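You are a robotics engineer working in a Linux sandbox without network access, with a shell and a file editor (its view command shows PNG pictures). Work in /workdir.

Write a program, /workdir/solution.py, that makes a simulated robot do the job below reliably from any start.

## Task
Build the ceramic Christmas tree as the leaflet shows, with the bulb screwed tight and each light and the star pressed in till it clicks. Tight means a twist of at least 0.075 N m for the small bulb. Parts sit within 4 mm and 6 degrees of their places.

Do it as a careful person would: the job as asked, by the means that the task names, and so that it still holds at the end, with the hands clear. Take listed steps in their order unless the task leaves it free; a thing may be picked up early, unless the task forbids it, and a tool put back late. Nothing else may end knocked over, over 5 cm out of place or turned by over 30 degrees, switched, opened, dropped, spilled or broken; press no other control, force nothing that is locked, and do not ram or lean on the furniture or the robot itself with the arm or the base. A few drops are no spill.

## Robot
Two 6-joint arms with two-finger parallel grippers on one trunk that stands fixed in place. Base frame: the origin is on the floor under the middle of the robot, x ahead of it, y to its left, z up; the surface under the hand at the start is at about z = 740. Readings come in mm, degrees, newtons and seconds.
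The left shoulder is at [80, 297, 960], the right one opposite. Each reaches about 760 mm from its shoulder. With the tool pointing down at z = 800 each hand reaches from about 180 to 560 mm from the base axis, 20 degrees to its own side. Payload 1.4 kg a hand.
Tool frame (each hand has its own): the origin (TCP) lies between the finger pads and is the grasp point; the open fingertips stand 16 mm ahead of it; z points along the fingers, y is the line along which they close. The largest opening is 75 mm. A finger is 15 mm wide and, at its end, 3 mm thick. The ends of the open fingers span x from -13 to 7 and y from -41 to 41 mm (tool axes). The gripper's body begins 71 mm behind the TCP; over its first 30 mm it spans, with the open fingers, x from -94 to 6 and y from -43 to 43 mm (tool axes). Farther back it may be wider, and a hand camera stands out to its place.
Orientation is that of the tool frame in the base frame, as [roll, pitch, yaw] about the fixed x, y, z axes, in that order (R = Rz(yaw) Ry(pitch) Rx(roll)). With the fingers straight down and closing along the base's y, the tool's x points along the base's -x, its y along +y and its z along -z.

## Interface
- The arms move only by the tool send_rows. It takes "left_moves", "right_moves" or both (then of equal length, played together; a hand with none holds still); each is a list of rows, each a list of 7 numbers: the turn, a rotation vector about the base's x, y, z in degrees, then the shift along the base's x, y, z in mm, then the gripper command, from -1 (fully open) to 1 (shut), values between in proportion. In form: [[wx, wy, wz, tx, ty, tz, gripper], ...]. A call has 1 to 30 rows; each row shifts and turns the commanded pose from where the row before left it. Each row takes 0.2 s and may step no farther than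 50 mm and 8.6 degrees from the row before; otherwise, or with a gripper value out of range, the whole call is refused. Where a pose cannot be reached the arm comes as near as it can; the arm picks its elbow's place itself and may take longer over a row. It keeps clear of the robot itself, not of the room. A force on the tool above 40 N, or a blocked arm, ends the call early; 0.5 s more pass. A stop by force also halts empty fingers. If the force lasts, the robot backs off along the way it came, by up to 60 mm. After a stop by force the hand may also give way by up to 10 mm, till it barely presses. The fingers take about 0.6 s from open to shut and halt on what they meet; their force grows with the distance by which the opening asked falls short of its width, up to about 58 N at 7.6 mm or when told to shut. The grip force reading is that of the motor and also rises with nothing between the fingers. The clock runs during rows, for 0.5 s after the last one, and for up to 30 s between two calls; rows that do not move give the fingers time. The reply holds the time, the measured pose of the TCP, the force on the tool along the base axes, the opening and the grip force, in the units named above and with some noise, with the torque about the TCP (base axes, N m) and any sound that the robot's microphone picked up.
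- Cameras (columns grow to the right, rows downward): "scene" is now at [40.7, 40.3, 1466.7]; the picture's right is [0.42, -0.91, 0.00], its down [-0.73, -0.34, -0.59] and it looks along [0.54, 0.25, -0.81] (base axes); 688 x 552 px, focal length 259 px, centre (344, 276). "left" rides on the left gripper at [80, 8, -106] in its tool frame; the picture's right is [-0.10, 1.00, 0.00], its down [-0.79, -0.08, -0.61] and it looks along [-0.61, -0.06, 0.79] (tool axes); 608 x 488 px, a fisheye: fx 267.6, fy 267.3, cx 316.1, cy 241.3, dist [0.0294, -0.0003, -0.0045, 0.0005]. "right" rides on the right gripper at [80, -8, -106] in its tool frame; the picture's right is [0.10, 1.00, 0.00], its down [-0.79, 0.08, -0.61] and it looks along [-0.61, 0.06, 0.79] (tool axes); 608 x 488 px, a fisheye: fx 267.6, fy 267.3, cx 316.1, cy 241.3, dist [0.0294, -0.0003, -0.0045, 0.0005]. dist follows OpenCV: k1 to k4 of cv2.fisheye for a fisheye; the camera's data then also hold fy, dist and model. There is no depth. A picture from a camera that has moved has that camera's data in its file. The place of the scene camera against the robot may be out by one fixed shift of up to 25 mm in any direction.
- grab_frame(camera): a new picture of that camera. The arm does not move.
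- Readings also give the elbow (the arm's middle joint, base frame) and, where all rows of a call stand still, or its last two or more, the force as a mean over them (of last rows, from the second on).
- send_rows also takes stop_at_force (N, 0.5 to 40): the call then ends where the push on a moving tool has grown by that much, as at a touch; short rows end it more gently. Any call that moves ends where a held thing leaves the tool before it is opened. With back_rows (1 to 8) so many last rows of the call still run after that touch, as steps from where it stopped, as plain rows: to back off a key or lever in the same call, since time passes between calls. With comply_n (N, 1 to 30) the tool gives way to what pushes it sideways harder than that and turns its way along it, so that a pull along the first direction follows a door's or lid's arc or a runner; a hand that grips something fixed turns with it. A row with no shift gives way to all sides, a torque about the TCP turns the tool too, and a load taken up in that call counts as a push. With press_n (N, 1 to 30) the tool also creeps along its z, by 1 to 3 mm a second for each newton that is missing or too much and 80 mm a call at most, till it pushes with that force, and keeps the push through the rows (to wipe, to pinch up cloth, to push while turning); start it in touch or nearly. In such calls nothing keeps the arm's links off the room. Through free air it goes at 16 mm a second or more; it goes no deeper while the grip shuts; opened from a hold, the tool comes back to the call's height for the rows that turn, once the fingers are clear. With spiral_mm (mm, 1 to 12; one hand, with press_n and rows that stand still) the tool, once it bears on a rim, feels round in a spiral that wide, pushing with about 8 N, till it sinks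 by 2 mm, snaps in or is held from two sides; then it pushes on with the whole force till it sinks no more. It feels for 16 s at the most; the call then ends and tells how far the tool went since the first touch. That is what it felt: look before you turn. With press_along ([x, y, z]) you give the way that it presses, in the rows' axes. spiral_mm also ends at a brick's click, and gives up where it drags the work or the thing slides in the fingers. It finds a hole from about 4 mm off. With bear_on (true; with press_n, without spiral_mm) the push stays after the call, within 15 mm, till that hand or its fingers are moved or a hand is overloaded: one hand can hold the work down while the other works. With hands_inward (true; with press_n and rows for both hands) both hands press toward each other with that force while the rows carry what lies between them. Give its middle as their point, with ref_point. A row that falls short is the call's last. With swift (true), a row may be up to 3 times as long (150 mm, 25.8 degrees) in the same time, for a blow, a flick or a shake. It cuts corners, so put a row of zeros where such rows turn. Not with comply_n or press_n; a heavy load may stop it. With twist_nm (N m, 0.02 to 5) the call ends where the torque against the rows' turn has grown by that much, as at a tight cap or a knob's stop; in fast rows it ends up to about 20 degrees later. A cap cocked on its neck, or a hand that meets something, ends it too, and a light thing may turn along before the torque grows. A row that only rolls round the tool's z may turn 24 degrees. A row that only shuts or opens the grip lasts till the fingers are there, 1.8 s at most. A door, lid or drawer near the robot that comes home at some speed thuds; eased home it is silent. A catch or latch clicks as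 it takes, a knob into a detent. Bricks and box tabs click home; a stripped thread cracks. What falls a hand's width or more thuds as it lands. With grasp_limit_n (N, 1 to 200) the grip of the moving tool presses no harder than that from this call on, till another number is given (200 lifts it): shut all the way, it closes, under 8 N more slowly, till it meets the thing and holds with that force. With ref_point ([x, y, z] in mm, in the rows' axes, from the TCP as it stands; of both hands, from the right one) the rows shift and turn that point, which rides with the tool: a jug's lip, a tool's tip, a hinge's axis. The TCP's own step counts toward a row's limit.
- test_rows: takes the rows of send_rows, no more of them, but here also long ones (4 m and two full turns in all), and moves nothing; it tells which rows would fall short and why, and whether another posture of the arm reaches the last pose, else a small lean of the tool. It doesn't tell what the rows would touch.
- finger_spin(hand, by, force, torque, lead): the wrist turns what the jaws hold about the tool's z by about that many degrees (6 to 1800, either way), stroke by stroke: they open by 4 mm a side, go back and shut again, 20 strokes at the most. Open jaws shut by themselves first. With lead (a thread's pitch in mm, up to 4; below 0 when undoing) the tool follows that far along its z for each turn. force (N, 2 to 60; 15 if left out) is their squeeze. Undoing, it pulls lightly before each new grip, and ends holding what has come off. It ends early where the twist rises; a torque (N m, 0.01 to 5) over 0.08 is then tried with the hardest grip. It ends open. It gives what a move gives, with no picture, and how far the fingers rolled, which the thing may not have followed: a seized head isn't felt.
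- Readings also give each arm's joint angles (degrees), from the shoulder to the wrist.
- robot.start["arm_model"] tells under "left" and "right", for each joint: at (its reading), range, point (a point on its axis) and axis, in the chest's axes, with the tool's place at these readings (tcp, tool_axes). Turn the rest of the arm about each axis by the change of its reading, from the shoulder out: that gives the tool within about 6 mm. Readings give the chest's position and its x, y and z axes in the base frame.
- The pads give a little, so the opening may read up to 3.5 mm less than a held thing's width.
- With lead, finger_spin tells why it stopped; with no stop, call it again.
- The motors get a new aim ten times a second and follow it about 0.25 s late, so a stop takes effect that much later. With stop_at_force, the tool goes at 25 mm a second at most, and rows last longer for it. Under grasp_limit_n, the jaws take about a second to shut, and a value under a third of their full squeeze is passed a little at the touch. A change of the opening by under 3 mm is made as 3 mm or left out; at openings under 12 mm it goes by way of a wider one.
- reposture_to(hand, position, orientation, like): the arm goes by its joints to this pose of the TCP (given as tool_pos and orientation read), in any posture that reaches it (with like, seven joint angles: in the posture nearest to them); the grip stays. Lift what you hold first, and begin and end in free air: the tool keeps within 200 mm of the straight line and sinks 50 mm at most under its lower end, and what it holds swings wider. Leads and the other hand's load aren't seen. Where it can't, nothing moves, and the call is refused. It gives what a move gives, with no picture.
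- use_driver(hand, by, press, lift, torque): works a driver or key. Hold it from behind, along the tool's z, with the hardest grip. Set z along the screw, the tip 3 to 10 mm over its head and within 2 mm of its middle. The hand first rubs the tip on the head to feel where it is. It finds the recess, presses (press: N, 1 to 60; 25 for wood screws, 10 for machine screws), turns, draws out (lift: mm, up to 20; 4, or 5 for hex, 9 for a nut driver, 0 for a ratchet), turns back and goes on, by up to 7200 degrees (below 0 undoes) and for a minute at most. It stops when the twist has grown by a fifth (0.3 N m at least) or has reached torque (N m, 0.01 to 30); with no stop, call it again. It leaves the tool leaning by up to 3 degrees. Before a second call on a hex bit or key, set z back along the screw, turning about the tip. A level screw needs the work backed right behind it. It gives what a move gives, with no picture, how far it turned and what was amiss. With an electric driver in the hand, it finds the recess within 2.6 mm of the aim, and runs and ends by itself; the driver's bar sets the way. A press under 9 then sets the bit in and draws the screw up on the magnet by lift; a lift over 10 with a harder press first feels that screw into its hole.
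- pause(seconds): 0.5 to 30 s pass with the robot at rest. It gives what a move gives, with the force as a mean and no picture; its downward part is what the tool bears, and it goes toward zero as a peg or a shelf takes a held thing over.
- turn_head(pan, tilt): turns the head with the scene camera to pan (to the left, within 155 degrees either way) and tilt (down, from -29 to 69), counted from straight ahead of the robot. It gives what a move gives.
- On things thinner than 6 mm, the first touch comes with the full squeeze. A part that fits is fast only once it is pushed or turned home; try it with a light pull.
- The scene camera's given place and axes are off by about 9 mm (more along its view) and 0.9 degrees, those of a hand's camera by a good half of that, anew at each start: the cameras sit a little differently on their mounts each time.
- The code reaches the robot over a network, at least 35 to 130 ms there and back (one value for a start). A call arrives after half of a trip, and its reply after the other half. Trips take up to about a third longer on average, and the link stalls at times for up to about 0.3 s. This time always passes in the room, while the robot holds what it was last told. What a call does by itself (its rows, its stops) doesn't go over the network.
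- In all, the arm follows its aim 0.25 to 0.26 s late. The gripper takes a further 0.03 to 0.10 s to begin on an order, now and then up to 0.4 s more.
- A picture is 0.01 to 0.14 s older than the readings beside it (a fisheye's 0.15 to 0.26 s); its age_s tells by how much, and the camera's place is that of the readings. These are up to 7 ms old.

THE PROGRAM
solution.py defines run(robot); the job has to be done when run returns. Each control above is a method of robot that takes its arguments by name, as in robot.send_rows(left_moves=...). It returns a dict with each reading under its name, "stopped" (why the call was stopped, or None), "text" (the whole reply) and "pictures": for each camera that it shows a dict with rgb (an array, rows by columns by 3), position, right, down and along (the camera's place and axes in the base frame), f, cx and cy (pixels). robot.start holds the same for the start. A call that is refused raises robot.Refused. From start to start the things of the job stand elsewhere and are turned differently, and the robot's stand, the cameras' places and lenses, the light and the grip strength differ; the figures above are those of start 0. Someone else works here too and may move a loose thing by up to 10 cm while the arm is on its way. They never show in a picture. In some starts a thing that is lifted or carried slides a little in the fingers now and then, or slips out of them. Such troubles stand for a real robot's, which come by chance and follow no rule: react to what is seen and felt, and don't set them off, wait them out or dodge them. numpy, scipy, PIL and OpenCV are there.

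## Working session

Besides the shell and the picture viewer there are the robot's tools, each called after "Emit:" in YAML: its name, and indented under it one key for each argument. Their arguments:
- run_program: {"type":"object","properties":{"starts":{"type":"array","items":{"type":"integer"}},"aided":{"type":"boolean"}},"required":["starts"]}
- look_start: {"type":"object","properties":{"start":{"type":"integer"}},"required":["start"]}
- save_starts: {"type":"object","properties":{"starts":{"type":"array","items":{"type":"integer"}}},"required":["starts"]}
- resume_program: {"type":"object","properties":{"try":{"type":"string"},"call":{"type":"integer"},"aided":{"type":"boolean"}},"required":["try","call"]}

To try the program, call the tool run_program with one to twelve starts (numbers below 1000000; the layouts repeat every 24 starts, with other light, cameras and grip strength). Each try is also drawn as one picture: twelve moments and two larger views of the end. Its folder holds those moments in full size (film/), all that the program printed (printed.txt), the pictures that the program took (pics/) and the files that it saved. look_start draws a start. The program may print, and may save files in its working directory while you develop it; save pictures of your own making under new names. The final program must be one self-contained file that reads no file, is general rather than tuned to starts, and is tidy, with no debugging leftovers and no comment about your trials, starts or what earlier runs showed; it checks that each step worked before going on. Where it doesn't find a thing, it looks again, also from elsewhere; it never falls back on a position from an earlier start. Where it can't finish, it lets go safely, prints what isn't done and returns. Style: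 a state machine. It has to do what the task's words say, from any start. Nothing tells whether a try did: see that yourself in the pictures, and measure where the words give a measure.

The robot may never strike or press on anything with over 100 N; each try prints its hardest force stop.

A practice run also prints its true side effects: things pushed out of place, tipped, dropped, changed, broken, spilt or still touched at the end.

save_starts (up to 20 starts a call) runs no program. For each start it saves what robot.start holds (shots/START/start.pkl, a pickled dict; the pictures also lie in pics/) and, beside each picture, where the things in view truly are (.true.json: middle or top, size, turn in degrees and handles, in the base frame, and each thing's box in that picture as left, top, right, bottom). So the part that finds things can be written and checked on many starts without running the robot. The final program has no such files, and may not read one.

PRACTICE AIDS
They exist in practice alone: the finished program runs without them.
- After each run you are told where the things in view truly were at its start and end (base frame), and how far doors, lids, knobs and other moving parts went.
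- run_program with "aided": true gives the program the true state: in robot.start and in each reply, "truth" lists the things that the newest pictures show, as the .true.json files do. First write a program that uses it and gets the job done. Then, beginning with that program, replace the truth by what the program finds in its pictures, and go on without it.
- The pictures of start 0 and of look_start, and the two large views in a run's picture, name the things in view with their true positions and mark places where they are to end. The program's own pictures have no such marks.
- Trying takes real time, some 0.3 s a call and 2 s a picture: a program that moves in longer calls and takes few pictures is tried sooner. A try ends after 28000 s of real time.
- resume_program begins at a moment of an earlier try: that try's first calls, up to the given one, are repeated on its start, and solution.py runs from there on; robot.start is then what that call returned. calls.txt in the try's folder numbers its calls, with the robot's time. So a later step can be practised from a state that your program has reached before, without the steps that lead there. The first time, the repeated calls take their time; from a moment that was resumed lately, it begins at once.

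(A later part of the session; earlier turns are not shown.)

```bash
cd /workdir/dev; cat src/50_find.py
```

```text
# ---------------------------------------------------------------- finding things

LEAST_TINT = {"red": 0.19, "yellow": 0.2, "blue": 0.24, "gold": 0.25, "green": 0.1}


def coloured(rgb, colour):
    """Which pixels are of a colour."""
    red, green, blue = np.moveaxis(rgb, -1, 0)
    top = rgb.max(-1) + 15
    if colour == "cream":
        return (top > 110) & (red - blue < 0.2 * top) & ((red - blue > 0.045 * top) | (top > 255))
    if colour == "gold":
        return (tint(rgb, "gold") > 0.15 * top) & (tint(rgb, "yellow") > 0.07 * top) & (red > green)
    return (tint(rgb, colour) > LEAST_TINT[colour] * top) & ((red > green) | (colour != "yellow"))


def patches(view, colour):
    """The pixels of each patch of a colour."""
    mask = coloured(cv2.GaussianBlur(view.rgb, (0, 0), 0.8), colour).astype(np.uint8)
    mask = cv2.morphologyEx(mask, cv2.MORPH_CLOSE, np.ones((3, 3), np.uint8))
    count, labels, stats, _ = cv2.connectedComponentsWithStats(mask)
    return [np.argwhere(labels == k)[:, ::-1].astype(float) for k in range(1, count)
            if 12 < stats[k, cv2.CC_STAT_AREA] < 6000]


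def on_table(place):
    return 170 < place[0] < 830 and -540 < place[1] < 950


def refine(view, piece, reach, swing):
    """The piece moved along what it rests on, by up to reach, and turned by up to swing, onto its edges."""
    points, normals = outline(view, piece.shape, piece.foot, piece.axes)
    moves = [[reach, 0, 0], [0, reach, 0]] + [np.cross(np.radians(swing) * UP, points - piece.middle)] * (swing > 0)
    shares, score, part = fit_edges(view, piece.colour, points, normals, np.broadcast_arrays(points, *moves)[1:])
    spin = turn(UP * swing * shares[-1])
    middle = piece.middle + np.r_[reach * shares[:2], 0]
    fitted = copy.copy(piece)
    fitted.foot, fitted.axes = middle + spin @ (piece.foot - piece.middle), spin @ piece.axes
    fitted.view, fitted.score, fitted.part = view, score, part
    fitted.quality = part ** 4 / np.linalg.norm(middle - view.at)
    return fitted


def best_fit(view, guesses, reach, swing):
    """The best of the guesses, each laid onto the edges, or None if none has edges nearly all round."""
    fits = [refine(view, guess, reach, swing * (guess.lying or guess.kind == "star")) for guess in guesses]
    best = max(fits, key=lambda fit: fit.score)
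    return refine(view, best, 1.5, 5 * (best.lying or best.kind == "star")) if best.part > 0.6 else None


def covered(view, piece):
    """How many pixels the piece would cover."""
    return cv2.contourArea(cv2.convexHull(view.project(piece.foot + piece.shape[-1] @ piece.axes.T).astype(np.float32)))


def loose_patches(view, scene, colour, others=()):
    """The patches of a colour near by, but for those of the tree and of other things: pixels, level and places."""
    known = [tier.socket(k) + 10 * UP for tier in scene.tiers for k in tier.filled]
    known = view.project(np.array(known + [piece.middle for piece in [*scene.fitted, *others]]).reshape(-1, 3))
    for pixels in patches(view, colour):
        level = level_at(scene.board, view.on_level(pixels.mean(0), BOARD_TOP + 6))
        points = view.on_level(pixels, level + 6)
        middle = points.mean(0)
        if on_table(middle) and np.linalg.norm(middle - view.at) < 520 and not np.any(cdist(known, pixels) < 5):
            yield pixels, level, points


def lights_in(view, scene, colours=COLOURS):
    """The loose lights in a picture: lying on the table or the board, or standing in the board."""
    holes, found = on_board(scene.board, BOARD_HOLES), []
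    for colour in colours:
        for pixels, level, points in loose_patches(view, scene, colour, scene.loose("star")):
            middle, yaw = points.mean(0), bearing(np.linalg.eigh(np.cov(points[:, :2].T))[1][:, 1])
            guesses = [Piece.laid(colour, middle - 2 * heading(way), way, level) for way in (yaw, yaw + 180)]
            waist = view.on_level(pixels.mean(0), BOARD_TOP + 11)
            guesses += [Piece.stood(colour, hole) for hole in holes if apart(hole, waist) < 9]
            if 0.45 < len(pixels) / covered(view, guesses[0]) < 2.4:
                found.append(best_fit(view, guesses, 4, 20))
    return [light for light in found if light is not None and light.part > 0.7]


def bulbs_in(view, scene):
    """What may be the bulb in a picture: a brass cap with cream glass beside it."""
    found = []
    for pixels in patches(view, "gold"):
        level = level_at(scene.board, view.on_level(pixels.mean(0), BOARD_TOP + 12))
        points = view.on_level(pixels, level + 12)
        cap = points.mean(0)
        if not on_table(cap) or np.linalg.norm(cap - view.at) > 520 or not 3 < np.ptp(points, axis=0).max() < 24:
            continue
        yaws = np.arange(0, 360, 10)
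        lanes = [[cap + s * heading(yaw) + side * heading(yaw + 90) for s in range(14, 38, 4)
                  for side in (-19, -4, 0, 4, 19)] for yaw in yaws]
        cream = coloured(view.sample(np.array(lanes)).reshape(len(yaws), -1, 5, 3).mean(1), "cream")
        score = cream[:, 1:4].sum(1) - cream[:, [0, 4]].sum(1)
        if score.max() >= 2:
            yaw = bearing(sum(heading(yaw) for yaw in yaws[score == score.max()]))
            found.append(best_fit(view, [Piece.laid("bulb", cap + 20 * heading(yaw), yaw, level)], 6, 20))
    return [bulb for bulb in found if bulb is not None and bulb.part > 0.75]


def stars_in(view, scene):
    """What may be the star in a picture: standing in the board or, once the yellow lights are gone, lying."""
    hole, found = on_board(scene.board, STAR_HOLE), []
    if np.linalg.norm(hole - view.at) < 450:
        found.append(best_fit(view, [Piece.stood("star", hole, yaw) for yaw in range(0, 180, 30)], 4, 20))
    for pixels, level, points in loose_patches(view, scene, "yellow") if scene.tiers[-1].stacked else []:
        if 25 < np.ptp(points, axis=0).max() < 80:
            guesses = [Piece.laid("star", view.on_level(pixels.mean(0), level + height) + 4 * heading(yaw), yaw, level,
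                                  on_edge) for on_edge, height in ((False, 5), (True, 16)) for yaw in range(0, 360, 24)]
            found += [star for star in [best_fit(view, guesses, 4, 15)] if star and star.part > 0.8]
    return [star for star in found if star is not None]


def gather(sightings):
    """Sightings of the same piece as one group, the best of each first."""
    groups = []
    for piece in sorted(sightings, key=lambda piece: -piece.quality):
        for group in groups:
            if apart(piece.middle, group[0].middle) < (24 if piece.kind == group[0].kind else 10):
                group += [piece] * (piece.kind == group[0].kind)
                break
        else:
            groups.append([piece])
    return groups


def solid(views, colour, level):
    """Map of how deep each place on a level lies inside things of a colour, by all pictures, and those places."""
    votes, step = 0, 4
    for view in views:
        rgb, points = view.plan(np.array([500.0, 300.0, level]), 660, step)
        mask = cv2.morphologyEx(coloured(cv2.blur(rgb, (2, 2)), colour).astype(np.uint8), cv2.MORPH_CLOSE,
                                cv2.getStructuringElement(cv2.MORPH_ELLIPSE, (7, 7))) > 0
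        near = np.linalg.norm(points - view.at, axis=2) < 650
        votes = votes + near * np.where(mask, 1.0, -1.5 * (rgb.min(2) > 95))
    x, y = points[..., 0], points[..., 1]
    inside = (votes > 0) & (x > 230) & (x < 900) & (y > -350) & (y < 900)
    return step * cv2.distanceTransform(inside.astype(np.uint8), cv2.DIST_L2, 5), points


def discs(views, colour, level, leaflet=None):
    """Middles and radii of the round things of a colour that cross a level, largest first."""
    depth, points = solid(views, colour, level)
    if leaflet is not None:
        local = (points - leaflet[0]) @ turn([0, 0, leaflet[1]])
        depth[(local[..., 0] > -leaflet[2][0] - 10) & (np.abs(local[..., 1]) < leaflet[2][1] + 100)] = 0
    found = []
    while depth.max() > 20:
        radius = depth.max()
        peak = points[np.unravel_index(depth.argmax(), depth.shape)]
        distance = np.linalg.norm(points - peak, axis=2)
        found.append((points[(distance < 15) & (depth > radius - 4)].mean(0), radius))
        depth[distance < 1.3 * radius + 25] = 0
    return found


def find_leaflet(views):
    """The box that the leaflet stands in, from the straight front edge of the largest stretch of paper. Or None."""
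    depth, points = solid(views, "cream", TABLE)
    _, labels, stats, _ = cv2.connectedComponentsWithStats((depth > 12).astype(np.uint8))
    for label in 1 + np.argsort(-stats[1:, cv2.CC_STAT_AREA]):
        columns = np.nonzero((labels == label).any(0))[0]
        front = points[(labels == label).argmax(0)[columns], columns]
        lines = [(yaw, np.abs((front - point) @ heading(yaw)) < 5) for yaw in range(-24, 25) for point in front[::8]]
        yaw, near = max(lines, key=lambda line: line[1].sum())
        along = front[near] @ heading(yaw + 90)
        if near.sum() > 45 and front[near, 0].mean() > 480:
            middle = (front[near] @ heading(yaw)).mean() + 134, (along.min() + along.max()) / 2, 1030
            return turn([0, 0, yaw]) @ middle, yaw, np.array([150, np.ptp(along) / 2 + 20])
    return None


def open_sockets(view, middle, reach):
    """Middles of the empty white sockets whose mouths lie about level with middle."""
    step = 0.6
    rgb, points = view.plan(middle, reach, step)
    white = rgb.min(2)
    ring = np.array([cv2.filter2D(white, -1, disc(6.2, step, 4.2, k)) for k in range(6)])
    hole = cv2.filter2D(white, -1, disc(2.6, step))
    rough = (ring.min(0) - hole) / (ring.max(0) + 20)
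    fine = (cv2.filter2D(white, -1, disc(6.0, step, 3.4)) - hole) / (ring.max(0) + 20)
    likely = (rough > 0.1) & (ring.min(0) > 90) & (ring.min(0) > 0.7 * ring.max(0))
    likely = cv2.dilate(likely.astype(np.uint8), np.ones((3, 3), np.uint8))
    return peaks(np.where(likely > 0, fine, 0).astype(np.float32), points, 0.12, 9)


def fit_tier(view, tier, reach):
    """Place a tier by its sockets and the lights in them, within reach of where it was. Returns how many were seen."""
    level = tier.foot[2] + tier.mouth
    marks = list(open_sockets(view, tier.foot + tier.mouth * UP, tier.ring + reach + 10))
    if tier.filled:
        for pixels in patches(view, tier.colour):
            guess = Piece.stood(tier.colour, view.on_level(pixels.mean(0), level + 12) - 11 * UP)
            if abs(apart(guess.foot, tier.foot) - tier.ring) < reach + 5 and len(pixels) > 0.6 * covered(view, guess):
                light = refine(view, guess, 4, 0)
                marks += [np.r_[light.foot[:2], level]] * int(light.part > 0.7)
    marks, period, best = np.array(marks).reshape(-1, 3), 360 / tier.count, None
    for (a, b), half in itertools.product(itertools.permutations(marks, 2), np.radians([period / 2, period])):
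        if abs(apart(a, b) / (2 * tier.ring * np.sin(half)) - 1) < 0.1:
            middle = (a + b) / 2 + cross(UP, b - a) / 2 / np.tan(half)
            yaw = tier.yaw + wrap(bearing(a - middle) - tier.yaw, period)
            radius = apart(a, middle)
            distance = cdist(marks, [middle + radius * heading(yaw + period * k) for k in range(tier.count)])
            near = distance.min(1) < 5
            merit = near.sum() - apart(middle, tier.foot) / 100 - abs(radius - tier.ring) / 10
            if apart(middle, tier.foot) < reach and (not best or merit > best[0]):
                best = merit, middle, yaw, view.project(marks[near]), distance.argmin(1)[near]
    if best is None:
        return 0
    _, middle, yaw, pixels, numbers = best

    def residual(x):
        mouths = tier.mouths()[numbers] @ turn([0, 0, x[3]]).T + x[:3]
        return np.r_[(view.project(mouths) - pixels).ravel() / 0.5, (x[2] - tier.level) / 2.5]

    x, _ = least_squares(residual, [*middle[:2], tier.foot[2], yaw], np.full(4, 0.05))
    tier.foot, tier.axes = x[:3], turn([0, 0, x[3]])
    return len(numbers)


def fit_base(view, base, reach):
    """Place the base by the inner rim of its collar. Returns whether that was seen."""
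    top = base.foot + base.height * UP
    points, normals = outline(view, WELL, top)
    shares, _, part = fit_edges(view, "dark", points, normals, [[reach, 0, 0], [0, reach, 0]])
    if part > 0.6:
        base.foot = base.foot + np.r_[reach * shares, 0]
    return part > 0.6


def pieces_in(view, scene, kind):
    if kind in COLOURS:
        return lights_in(view, scene, [kind])
    return bulbs_in(view, scene) if kind == "bulb" else stars_in(view, scene)


def find_again(view, scene, thing):
    """Place a thing anew by a close picture, also where it has been moved meanwhile. Returns whether it was seen."""
    if thing is scene.base:
        return fit_base(view, thing, 10) and fit_base(view, thing, 2)
    if isinstance(thing, Tier):
        return (fit_tier(view, thing, 20) or fit_tier(view, thing, 115)) and fit_tier(view, thing, 6) > 0
    if not thing.lying:
        foot, part = sight(view, thing.colour, thing.shape, thing.foot, 14, thing.axes)
        if part > 0.7:
            thing.foot = foot
            return True
    others = [piece for piece in scene.loose(thing.kind) if piece is not thing]
    seen = [piece for piece in pieces_in(view, scene, thing.kind) if apart(piece.middle, thing.middle) < 130
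            and all(apart(piece.middle, other.middle) > 20 for other in others)]
    if all(apart(piece.middle, thing.middle) > 12 for piece in seen):
        seen += [piece for piece in [best_fit(view, [thing], 8, 15)] if piece and piece.part > 0.8]
    if seen:
        nearest = min(seen, key=lambda piece: apart(piece.middle, thing.middle))
        thing.foot, thing.axes, thing.shape = nearest.foot, nearest.axes, nearest.shape
    return bool(seen)


def find_board(views, board):
    """The board as the picture with most of its holes shows it, near where it was."""
    middle = on_board(board, BOARD_MIDDLE)
    near = sorted(views, key=lambda view: np.linalg.norm(view.at - middle))[:4]
    matches = [match for match in [match_board(dark_holes(view, middle, 240)) for view in near] if match]
    return max(matches, key=lambda match: len(match[0]))[2] if matches else board


def nearest(views, thing):
    return sorted(views, key=lambda view: np.linalg.norm(view.at - thing.foot))[:4]


def find_base(views, base, leaflet):
    """Place the base, unless it is hidden."""
    before = base.foot
    for middle, radius in sorted(discs(views, "cream", 758, leaflet), key=lambda disc: abs(disc[1] - 68)):
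        base.foot = np.r_[middle[:2], TABLE]
        if 45 < radius < 85 and middle[1] < 650 and any(fit_base(view, base, 16) for view in nearest(views, base)):
            return
    base.foot = before


def find_tiers(views, scene):
    """Place the tiers that are still to be stacked: on the table, or on the tree if the next one has fallen there."""
    green, tree = discs(views, "green", 762, scene.leaflet), scene.base.foot
    for tier in [tier for tier in scene.tiers if not tier.stacked]:
        places = [np.r_[middle[:2], TABLE] for middle, radius in sorted(green, key=lambda d: abs(d[1] - 0.78 * tier.ring))
                  if abs(radius - 0.78 * tier.ring) < 14 and (tree is None or apart(middle, tree) > 110)]
        if tree is not None and tier is scene.next_tier:
            places.append(np.r_[tree[:2], tier.seat])
        for place in places:
            tier.foot, tier.level = place, place[2]
            if any(fit_tier(view, tier, 30) > 1 for view in nearest(views, tier)):
                break
        else:
            tier.foot = None


def find_pieces(views, scene):
    """List the loose pieces."""
    scene.pieces = []
    for kind in {"star", "bulb"} - {piece.kind for piece in scene.fitted}:
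        groups = gather([piece for view in views for piece in pieces_in(view, scene, kind)])
        scene.pieces += [max(groups, key=len)[0]] if groups else []
    for group in gather([light for view in views for light in lights_in(view, scene)]):
        light = next((light for light in group if not light.lying and light.part > 0.9), group[0])
        free = all(apart(light.middle, tier.foot) > 0.8 * tier.ring for tier in scene.rounds()) and all(
            min(apart(light.foot, star.foot), apart(light.middle, star.foot)) > 20 for star in scene.loose("star"))
        if free and (len(group) > 1 or light.part > 0.85):
            scene.pieces.append(light)


def take_stock(scene, views):
    """Fill the scene with what a set of pictures shows. The tree itself is looked at from close by, as work goes on."""
    scene.board, scene.leaflet = find_board(views, scene.board), scene.leaflet or find_leaflet(views)
    if scene.top is scene.base:
        find_base(views, scene.base, scene.leaflet)
    find_tiers(views, scene)
    find_pieces(views, scene)
    if scene.extent is None:
        corners = on_board(scene.board, BOARD_MIDDLE + [(*(BOARD_HALF * [i, j]), 0) for i in (-1, 1) for j in (-1, 1)])
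        seen = np.vstack([corners, *[thing.foot for thing in scene.rounds() + scene.pieces]])
        scene.extent = seen[:, :2].min(0), seen[:, :2].max(0)
```

```bash
cd /workdir/dev; cat src/55_plan.py src/58_hands.py
```

```text
# ---------------------------------------------------------------- planning

Grasp = collections.namedtuple("Grasp", "arm yaw pitch gap slide", defaults=[0.0])
Stroke = collections.namedtuple("Stroke", "arm pose pull")
# Pitches of the right hand as it sets a piece in upright. The higher tiers leave less room beside the left hand.
SETTING_PITCHES = {"bulb": (55,), "red": (55, 65, 50), "yellow": (55, 65, 50), "blue": (65,), "star": (55,)}
HOLDING_PITCH = 25
RISE = 45.0


def fits(arm, pose, gap, obstacles, rise=RISE, spare=3.0):
    """Whether an arm can come straight down on a pose, with room to spare. With under none, a finger may brush."""
    position, rotation = pose
    if np.linalg.norm(position - rotation @ [44, 0, 240] - arm.foot) > 600:
        return False
    hand = arm.hand(position + 4 * UP, rotation, gap)
    hand[2 * len(FINGER):, 3] += max(2 * spare, 4 - spare)
    if obstacles.room(hand) < spare:
        return False
    low = arm.solve(position, rotation, spare=max(spare + 1, 1.5))
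    high = None if low is None else arm.solve(position + rise * UP, rotation, low, spare=max(spare + 1, 1.5))
    return high is not None and min(obstacles.room(arm.body(high, gap)), obstacles.room(arm.body(low)[-6:])) > 8


def holding(thing, grasp):
    """A grasp with its heading counted from that of the piece as it would lie: the fingers pull it square."""
    if isinstance(thing, Tier):
        return grasp
    if not thing.lying:
        return grasp._replace(yaw=0, pitch=grasp.pitch - 90)
    return grasp._replace(yaw=90 * round((grasp.yaw - thing.yaw) / 90))


def laying(laid, hold):
    """Pose of the tool that lays a piece down."""
    position, rotation = laid.grasp(laid.yaw + hold.yaw, max(hold.pitch, -35), hold.slide)
    return position + (1.0 + 0.3 * max(-35 - hold.pitch, 0)) * UP, rotation


class Planner:
    """Chooses grasps and places."""

    def __init__(self, scene, left, right):
        self.scene, self.left, self.right = scene, left, right
        self.holder = NO_BALLS

    def settle(self, place, station):
        """Keep the room free that the left arm takes up while it holds the tiers down."""
        poses = [tier.at(place).grasp(station + 90, HOLDING_PITCH) for tier in self.scene.tiers]
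        self.holder = np.vstack([self.left.body(self.left.solve(*pose), 50) for pose in poses])

    def workable(self, thing, grasps, obstacles, spare=3.0):
        """Those grasps that have room and have not failed on a thing that lay just so."""
        failed = [grasp for place, grasp in self.scene.failures if apart(place, thing.middle) < 10]
        for grasp in grasps:
            if not any(grasp.arm is old.arm and grasp.pitch == old.pitch and abs(wrap(grasp.yaw - old.yaw)) < 10
                       for old in failed):
                if fits(grasp.arm, thing.grasp(grasp.yaw, grasp.pitch, grasp.slide), grasp.gap, obstacles, spare=spare):
                    yield grasp

    def for_setting(self, piece, obstacles):
        """A grasp with which the right hand can set the piece in, or None."""
        pitches, gap = SETTING_PITCHES[piece.kind], piece.width + 17
        if piece.lying:
            ways = [(piece.yaw, pitch - 90 + 18 * (piece.axes[2, 2] > 0.2)) for pitch in pitches if pitch >= 55]
        elif piece.kind == "star":
            ways = [(piece.yaw + way + skew, pitches[0]) for skew in either_way(15, 30) for way in (0, 180)]
            gap = 40
        else:
            ways = [(bearing(piece.foot - self.right.foot) + side, pitch)
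                    for pitch in pitches for side in either_way(25, 50, 75)]
        for grasp in self.workable(piece, [Grasp(self.right, *way, gap) for way in ways], obstacles):
            position, rotation = piece.grasp(grasp.yaw, grasp.pitch)
            angles = [self.right.solve(position + rise * UP, rotation) for rise in (0, RISE)]
            if all(q is not None and between_arms(self.right.body(q, 50), self.holder) > 35 for q in angles):
                return grasp
        return None

    def for_moving(self, piece, obstacles, easy=False):
        """Grasps with which the piece can be lifted and laid down, the better first."""
        arms = sorted((self.left, self.right), key=lambda arm: apart(arm.foot, piece.foot))
        width, pitches = piece.width, (10, 25, -10, 35, 45, -25, -35)

        def lengthwise(gap, skews=(0,), slides=(0,), pitches=pitches):
            return [Grasp(arm, piece.yaw + way + skew, pitch, gap + 0.2 * abs(skew), slide) for skew in skews
                    for slide in slides for pitch in pitches for arm in arms for way in (0, 180)]

        if not piece.lying:
            sideways = [Grasp(arm, bearing(piece.foot - arm.foot) + side, pitch, 28)
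                        for arm in arms for pitch in (50, 45) for side in either_way(25, 50, 75)]
            yield from self.workable(piece, sideways, obstacles)
            return
        yield from self.workable(piece, lengthwise(width + 17) + lengthwise(width + 10, either_way(15)), obstacles)
        if not easy and piece.kind != "star":
            endwise = lengthwise(piece.length - 2, (90,), pitches=(*pitches, 50))
            askew = lengthwise(width + 10, either_way(15, 30), either_way(7), (*pitches, 50))
            by_peg = lengthwise(13, either_way(15), (-14,)) * (piece.kind in COLOURS)
            for spare in (3.0, 1.0, -1.5):
                yield from self.workable(piece, endwise + askew + by_peg, obstacles, spare)

    def resting_places(self, piece, obstacles, ready=True):
        """The piece laid in free places: ready for the right hand to set it in, or else just easy to take again."""
        for place in self.scene.places():
            if obstacles.room(np.array([[*place[:2], place[2] + 48, 0]])) > 44:
                yaws = bearing(place - self.right.foot) + np.array([-90, 90, -70, 70, -105, 105])
                for yaw in yaws if ready else range(0, 360, 90):
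                    laid = Piece.laid(piece.kind, place, yaw, place[2])
                    if between(placed(laid.bulk(), laid.foot, laid.axes), obstacles.balls) > 24:
                        if self.for_setting(laid, obstacles) if ready else any(self.for_moving(laid, obstacles, True)):
                            yield laid

    def place_for(self, piece, grasps, later=()):
        """One of the grasps, and a place to lay the piece that stays handy once the later things stand. Or None.

        The last few places that are ready for setting are kept for pieces that are due at once.
        """
        now = self.scene.obstacles(piece)
        then = now.plus(later)
        ready = list(self.resting_places(piece, then))
        aside = (laid for laid in self.resting_places(piece, then, False)
                 if all(apart(laid.middle, other.middle) > 60 for other in [piece, *ready]))
        scarce = later and len({tuple(laid.middle.round()) for laid in ready}) < 4
        for places in (aside, ready) if scarce else (ready, aside):
            for grasp in grasps:
                places, fresh = itertools.tee(places)
                for laid in fresh:
                    if fits(grasp.arm, laying(laid, grasp), grasp.gap, now):
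                        return grasp, laid
        return None

    def detour(self, piece, later=()):
        """A grasp on a piece and a better place for it, or None."""
        grasps = itertools.islice(self.for_moving(piece, self.scene.obstacles(piece)), 8)
        holds = {holding(piece, grasp): grasp for grasp in list(grasps)[::-1]}
        choice = holds and self.place_for(piece, list(holds)[::-1], later)
        return (holds[choice[0]], choice[1]) if choice else None

    def stroke(self, piece):
        """How shut fingers, laid flat on a piece that lies too far off to be taken, can roll it nearer. Or None."""
        obstacles = self.scene.obstacles(piece)
        arm = min((self.left, self.right), key=lambda arm: apart(arm.foot, piece.middle))
        out = heading(bearing(piece.middle - arm.foot))
        for beyond, pitch, spin in itertools.product((24, 19, 14, 9), (55, 60), (90, -90)):
            rotation = attitude(bearing(out), pitch) @ turn([0, 0, spin])
            position, pull = piece.middle + beyond * out - rotation @ [3, 0, 16], -1.4 * beyond * out
            if apart(arm.foot, piece.middle) > 650 and all(
                    fits(arm, (at, rotation), 0, obstacles, spare=0.5) for at in (position, position + pull)):
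                return Stroke(arm, (position, rotation), pull)
        return None

    def hindered(self, piece, later):
        """Whether a piece had better be moved before the later things stand."""
        now = self.scene.obstacles(piece)
        then = now.plus(later)
        best = list(itertools.islice(self.for_moving(piece, now), 1))
        return not (self.for_setting(piece, then) or any(self.for_moving(piece, then, easy=True))
                    or any(self.workable(piece, best, then)))

    def for_carrying(self, tier, foot, yaw, pitches=(20, 30, 10, 40, 50), spare=3.0):
        """A grasp on a tier or the base, and a heading near yaw at which it can be set on a place. Or None."""
        arm, goal = self.left, copy.copy(tier)
        goal.foot, obstacles = foot, self.scene.obstacles(tier)
        grasps = [Grasp(arm, bearing(tier.foot - arm.foot) + side, pitch, 75)
                  for pitch in pitches for side in either_way(20, 45)]
        for grasp in self.workable(tier, grasps, obstacles, spare):
            for side in either_way(20, 40, 60):
                if fits(arm, goal.grasp(yaw + side, grasp.pitch), 60, obstacles, tier.clearance, spare):
                    return grasp, yaw + side
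        return None

    def for_drawing(self, tier):
        """A grasp on a far tier, a heading, and a free place nearer to the arm on which to set it. Or None."""
        obstacles, out = self.scene.obstacles(tier), bearing(tier.foot - self.left.foot)
        rim = np.array([[*((tier.ring + 7) * heading(a) + 25 * UP), 0] for a in range(0, 360, 20)])
        for spare, back, side in itertools.product((3.0, 0.5), (130, 100, 70, 40), either_way(30)):
            place = np.r_[(tier.foot - back * heading(out + side))[:2], TABLE]
            if obstacles.room(rim + [*place, 0]) > 15:
                carry = self.for_carrying(tier, place, out, (55, 60, 65, 70, 74, 78), spare)
                if carry:
                    return *carry, place
        return None

    def station(self, place, obstacles):
        """Bearing from a tree at this place on which the right hand can set in all lights and the star, or None."""
        for station in bearing(self.right.foot - place) + np.array(either_way(10, 20, 30)):
            poses = [(self.left, np.r_[place[:2], 820], attitude(bearing(place - self.left.foot)))]
            for tier in self.scene.tiers:
                ghost = tier.at(place)
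                mouth = ghost.foot + tier.mouth * UP + tier.ring * heading(station)
                poses += [(self.left, *ghost.grasp(station + 90 + turn_by, HOLDING_PITCH))
                          for turn_by in (0, 360 / tier.count)]
                poses += [(self.right, *Piece.stood(tier.colour, mouth).grasp(station + 180, pitch))
                          for pitch in SETTING_PITCHES[tier.colour][:2]]
            star = Piece.stood("star", ghost.foot + ghost.height * UP)
            poses.append((self.right, *star.grasp(station + 180, SETTING_PITCHES["star"][0])))
            if all(fits(arm, pose, 60, obstacles, 32) for arm, *pose in poses):
                return station
        return None

    def site(self):
        """The nearest place for the base at which both arms can do all their work, and its station. Or None."""
        scene, base = self.scene, self.scene.base
        fixed = scene.obstacles(base, *[piece for piece in scene.pieces if piece.kind != "star"])

        def cost(place):
            return apart(place, base.foot) + 40 * len(self.in_the_way(place))

        for step, margin in ((12, 1.0), (7, 0.4)):
            grid = [base.foot + [x, y, 0] for x in np.arange(-28, 15) * step for y in np.arange(-28, 23) * step]
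            for place in sorted((place for place in grid if apart(place, base.foot) < 250), key=cost):
                moved = margin * (apart(place, base.foot) > 1)
                rim = np.array([[*place[:2], 790, 0]]) + [[*(85 * heading(a)), 0] for a in range(0, 360, 15)]
                near, far = apart(place, self.left.foot), apart(place, self.right.foot)
                if 320 + 10 * moved < near < 452 - 12 * moved and far < 660 - 15 * moved:
                    if not moved or min(fixed.room(rim - [0, 0, 28, 0]), fixed.room(rim) - 10) > 15 * margin:
                        station = self.station(place, fixed)
                        if station is not None:
                            return place, station
        return None

    def in_the_way(self, place):
        """The pieces that the base would come near on its way to a place."""
        start = self.scene.base.foot
        way = np.linspace(start, place, 8)[:, :2]
        return [piece for piece in self.scene.pieces if apart(place, start) > 1
                and cdist(way, placed(piece.bulk(), piece.foot, piece.axes)[:, :2]).min() < 90]


# ---------------------------------------------------------------- handling

# What the two cameras aim at: the colour and shape for the setting hand's camera, then for the watching one.
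SOCKET_MARKS = (("white", SOCKET), ("dark", SOCKET_HOLE))
WELL_MARKS = (("dark", WELL),) * 2
STEM_MARKS = (("dark", lathe([(-14, 9.2), (0, 9.2)])),) * 2


class Guide:
    """Both cameras' sight of a mouth, and of the end of the piece that the right hand is to put into it."""

    def __init__(self, rig, mouth, marks):
        self.rig, self.marks, self.near_mouth, self.far_mouth, self.bias = rig, marks, mouth, mouth, np.zeros(3)

    def offset(self):
        """The way from the end of the piece to the mouth."""
        arm, piece = self.rig.right, self.rig.right.held
        near, far = self.rig.look(arm), self.rig.look(self.rig.left)
        end, axes = near.tool_at + near.tool_axes @ arm.held_at, near.tool_axes @ arm.held_axes
        parts = np.zeros(4)
        self.near_mouth, parts[0] = sight(near, *self.marks[0], self.near_mouth, 10)
        self.far_mouth, parts[1] = sight(far, *self.marks[1], self.far_mouth, 2.5)
        near_end, parts[2] = sight(near, piece.end_colour, piece.end, end, 10, axes)
        expected = near_end + self.far_mouth - self.near_mouth
        far_end, parts[3] = sight_end(far, piece, expected + self.bias, axes)
        if parts.min() < 0.45:
            raise Trouble(f"the {piece.name} and its place are not seen well enough")
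        arm.held_at, self.bias = near.tool_axes.T @ (near_end - near.tool_at), far_end - expected
        return crossing(near, self.near_mouth, far, self.far_mouth) - crossing(near, near_end, far, far_end)

    def depth(self):
        """How far below the mouth the end of the piece lies."""
        view = self.rig.look(self.rig.right)
        end = view.tool_at + view.tool_axes @ self.rig.right.held_at
        seen, part = sight(view, *self.marks[0], np.r_[end[:2], self.near_mouth[2]], 10)
        return seen[2] - end[2] if part > 0.45 and apart(seen, end) < 2.5 else 0.0


class Hands:
    """Taking, putting, turning and pressing things, each with its check."""

    def __init__(self, rig, scene):
        self.rig, self.scene, self.left, self.right = rig, scene, rig.left, rig.right

    def check_place(self, thing, arm, within):
        """Look whether a thing still lies as was planned for. Returns by how much it has turned."""
        was = copy.copy(thing)
        if not find_again(self.rig.look(arm), self.scene, thing):
            raise Trouble(f"the {thing.name} is not where it was")
        turned = 0.0
        if isinstance(thing, Piece):
            turned = wrap(thing.yaw - was.yaw, 360 if thing.lying else 180) + 90 * (thing.lying != was.lying)
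        if abs(turned) > 15 or apart(thing.middle, was.middle) > within:
            raise Moved(f"the {thing.name} lies otherwise than was thought")
        return turned

    def take(self, thing, grasp, look=True):
        """Look at a thing from just above it, come down and shut the fingers on it."""
        rig, arm = self.rig, grasp.arm
        rig.leave_tree(arm)
        self.scene.failures.append((thing.middle, grasp))
        pose = thing.grasp(grasp.yaw, grasp.pitch, grasp.slide)
        rig.make_way(arm, rig.track(arm, [pose], arm.home))
        if arm.gap < max(grasp.gap, 50) - 3:
            rig.jaws(arm, max(grasp.gap, 50))
        rig.hover(arm, pose, RISE, 35)
        yaw = grasp.yaw + (self.check_place(thing, arm, 12) if look else 0.0)
        if arm.solve(*thing.grasp(yaw, grasp.pitch, grasp.slide), arm.q, 1.2) is None:
            raise Moved(f"the {thing.name} lies farther off than was thought")
        if arm.gap > grasp.gap + 3:
            rig.jaws(arm, grasp.gap)
        rig.descend(arm, *thing.grasp(yaw, grasp.pitch, grasp.slide), 30, 10, free=isinstance(thing, Tier))
        if arm.force[2] > 7:
            rig.shift(arm, (arm.force[2] - 4) / 5 * UP)
        hold = holding(thing, grasp._replace(yaw=yaw))
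        endwise = isinstance(thing, Piece) and hold.yaw % 180 == 90
        rig.jaws(arm, 0, 15 if endwise else 30 if thing.kind == "bulb" else 200)
        odd = endwise or (isinstance(thing, Piece) and grasp.slide)
        if not (2.0 < arm.gap < grasp.gap - 4 if odd else -5 < arm.gap - thing.width < 3):
            raise Trouble(f"the {thing.name} is not well in the fingers")
        self.scene.failures.pop()
        arm.take_up(thing, hold)

    @staticmethod
    def check_grip(arm):
        if arm.gap < 2.0:
            raise Trouble(f"the {arm.held.name} has left the fingers")

    def lift(self, arm, by=RISE):
        arm.weight = arm.held.weight
        self.rig.shift(arm, by * UP)
        self.check_grip(arm)

    def lay(self, arm, laid):
        """Lay the held piece down."""
        piece, (position, rotation) = arm.held, laying(laid, arm.hold)
        bulk = placed(arm.bulk, position, rotation)
        position = position + max(laid.middle[2] - laid.radius - (bulk[:, 2] - bulk[:, 3]).min() - 1, 0) * UP
        self.rig.hover(arm, (position, rotation), RISE)
        self.check_grip(arm)
        self.rig.descend(arm, position, rotation, 30, 10, free=False)
        piece.foot, piece.axes, piece.shape = laid.foot, laid.axes, laid.shape
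        self.rig.release(arm, max(arm.hold.gap, 24))

    def put_down(self, arm):
        """Lower what is held till it touches, and let go."""
        rows = {arm.name + "_moves": [[0, 0, 0, 0, 0, -12, arm.grip]] * 30}
        self.rig.call("send_rows", stop_at_force=4, **rows)
        arm.aim, arm.push = arm.q.copy(), None
        self.rig.release(arm, 75)

    def move(self, piece, grasp, laid):
        self.take(piece, grasp)
        self.lift(grasp.arm)
        self.lay(grasp.arm, laid)

    def rake(self, piece, stroke):
        """Lay the shut fingers flat on a piece and roll it nearer."""
        rig, arm, (position, rotation) = self.rig, stroke.arm, stroke.pose
        rig.leave_tree(arm)
        rig.jaws(arm, 0)
        rig.hover(arm, stroke.pose, RISE)
        self.check_place(piece, arm, 10)
        rig.descend(arm, position, rotation, 30, 6, free=False)
        rig.follow(arm, rig.track(arm, [(position + k / 4 * stroke.pull, rotation) for k in range(1, 5)], arm.q), 2.5)
        rig.shift(arm, RISE * UP, 6)
        if not find_again(rig.look(arm), self.scene, piece):
            raise Trouble(f"the {piece.name} has rolled out of sight")

    def check_hang(self):
        """Look how the tier hangs in the left hand: it may have slid in the fingers."""
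        arm, seen, view = self.left, copy.copy(self.left.held), self.rig.look(self.left)
        foot, noise = view.tool_at + view.tool_axes @ arm.held_at, np.array([1.0, 1.0, 3.5])
        seen.foot, seen.level, seen.axes = foot, foot[2], turn([0, 0, bearing(view.tool_axes @ arm.held_axes[:, 0])])
        if fit_tier(view, seen, 15) > 2:
            arm.held_at = arm.held_at + view.tool_axes.T @ (seen.foot - foot - np.clip(seen.foot - foot, -noise, noise))

    def stand(self, foot, yaw, rise):
        """Set the held tier or base on a place. Returns how much higher than expected it has come to rest."""
        rig, arm, tier = self.rig, self.left, self.left.held
        pose = arm.holding_upright(foot, yaw)
        rig.hover(arm, pose, rise)
        self.check_grip(arm)
        rig.descend(arm, pose[0] + 18 * UP, pose[1], rise - 18, 10)
        if tier.count:
            self.check_hang()
        rig.descend(arm, *arm.holding_upright(foot, yaw), 18, 5, free=False)
        arm.weight = 0.0
        rig.press(arm, 1)
        rig.press(arm, 3)
        tier.foot, tier.axes = np.array(foot), turn([0, 0, bearing(arm.pose()[1] @ arm.held_axes[:, 0])])
        rig.ease(arm)
        return arm.where(arm.held_at)[2] - foot[2]

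    def swing(self, tier, socket, station, side=90):
        """Take a stacked tier by its collar and turn it till a socket points to the station.

        The hand ends with its heading so many degrees to the side of the station.
        """
        rig, arm = self.rig, self.left

        def due():
            return wrap(station - tier.yaw - 360 * socket / tier.count)

        for _ in range(5):
            for most in (185, 160, 135):
                start = np.clip(side - due(), 50, most)
                if arm.solve(*tier.grasp(station + start, HOLDING_PITCH, 38)) is not None:
                    break
            self.take(tier, Grasp(arm, station + start, HOLDING_PITCH, tier.berth))
            by = np.clip(due(), side - start - 10, side - start + 10)
            poses = [tier.grasp(station + start + by * k, HOLDING_PITCH, 2)
                     for k in np.linspace(0, 1, 3 + int(abs(by) / 10))]
            angles = rig.track(arm, poses, arm.q)
            rig.make_way(arm, angles[::2])
            if abs(by) > 1:
                arm.weight = tier.weight
                rig.follow(arm, angles, 20, 2, 1.5)
                arm.weight = 0.0
                tier.axes = turn([0, 0, bearing(arm.pose()[1] @ arm.held_axes[:, 0])])
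            if abs(due()) < 5:
                return
        raise Trouble(f"the {tier.name} does not turn")

    def screw(self, torque):
        """Take the bulb anew from above and give it a turn. Returns whether that was stopped by the given twist."""
        rig, arm, base = self.rig, self.left, self.scene.base
        rotation = attitude(bearing(base.foot - arm.foot))
        rig.make_way(arm, rig.track(arm, [(base.foot + 74 * UP, rotation)], arm.home))
        rig.hover(arm, (base.foot + 74 * UP, rotation), 50, 40)
        rig.jaws(arm, 50)
        if not find_again(rig.look(arm), self.scene, base):
            raise Trouble("the base is not where it was")
        self.scene.carry_along(base)
        rig.descend(arm, base.foot + 74 * UP, rotation, 35)
        if not 16 < rig.jaws(arm, 0, 15) < 25:
            self.scene.fitted.clear()
            raise Trouble("the bulb does not stand in its socket")
        reply = rig.call("finger_spin", hand=arm.name, by=360, force=15, torque=torque, lead=2)
        arm.aim = arm.q.copy()
        rig.jaws(arm, 50)
        rig.shift(arm, (base.foot[2] + 124 - arm.pose()[0][2]) * UP)
        rig.pin(arm)
        return "twist" in (reply["stopped"] or "")

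    def insert(self, mouth, yaw, marks):
        """Sink the piece in the right hand into a mouth that the left camera has found. Returns the way to it.

        It comes down a little short of the mouth and slides on under a light push, till it drops in.
        """
        rig, arm, piece, short = self.rig, self.right, self.right.held, -heading(yaw)
        position, rotation = arm.holding_upright(mouth, yaw)
        rig.hover(arm, (position, rotation), 18, insist=False)
        self.check_grip(arm)
        guide, leeways, rig.clicked = Guide(rig, mouth, marks), itertools.cycle(either_way(1.2)), False
        position, leeway = arm.pose()[0], next(leeways)
        for attempt in range(12):
            miss, slack = guide.offset() - leeway * short, 0.1 * min(attempt, 6)
            ahead, aside, below = miss @ turn([0, 0, yaw])
            position = position + (miss + 4 * UP + short) * (1.0 if attempt < 2 else 0.6)
            if attempt and abs(ahead - 1) < 1.1 + slack and abs(aside) < 0.55 + slack and -8 < below < -1:
                rig.drive(arm, arm.held_at, [(miss + short + 0.5 * UP, 0.1), (miss + short - 0.5 * UP, 3),
                                             (miss + 0.3 * short - 6 * UP, 3)])
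                depth = guide.depth()
                if 1.2 < depth <= 2.4:
                    rig.drive(arm, arm.held_at, [(miss - 7 * UP, 6)])
                    depth = guide.depth()
                if rig.clicked or depth > 2.4:
                    return miss
                rig.ease(arm)
                leeway = next(leeways)
            rig.descend(arm, position, rotation, 12)
        raise Trouble(f"the {piece.name} does not find its way in")

    def click(self, way):
        """Press the piece in the right hand home, ever harder till it is heard to click."""
        for stages in ([(7, 11), (10, 16)], [(12, 19)], [(13, 22)], [(15, 22)]):
            self.rig.drive(self.right, self.right.held_at, [(way - depth * UP, force) for depth, force in stages])
            if self.rig.clicked:
                return
        raise Trouble(f"the {self.right.held.name} does not click")

    def watch(self, mouth, station, skew=0):
        """The left camera's view of a mouth from the side, from where it leaves room for the right hand's piece."""
        rig, arm, right, setting = self.rig, self.left, self.right, attitude(station + 180, 55)
        angles = rig.track(right, [(mouth + rise * UP - setting @ PAD, setting) for rise in (50, 25)], right.home)
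        obstacles = self.scene.obstacles(right.held).plus(arm=np.vstack([right.body(q, 25) for q in angles]))
        rig.jaws(arm, 75)
        for distance, side, pitch in itertools.product((225, 250, 275), either_way(15, 30), (50, 40, 30, 20)):
            rotation = attitude(station + 90 + side + skew, pitch)
            camera = mouth - distance * heading(station + 90 + side + skew) + 0.36 * distance * UP
            q = arm.solve(camera - rotation @ arm.mount()[0], rotation, spare=3)
            if q is not None and obstacles.room(arm.body(q)) > 18:
                rig.go(arm, q)
                return rig.look(arm)
        raise Trouble("the left camera finds no place to watch from")
```

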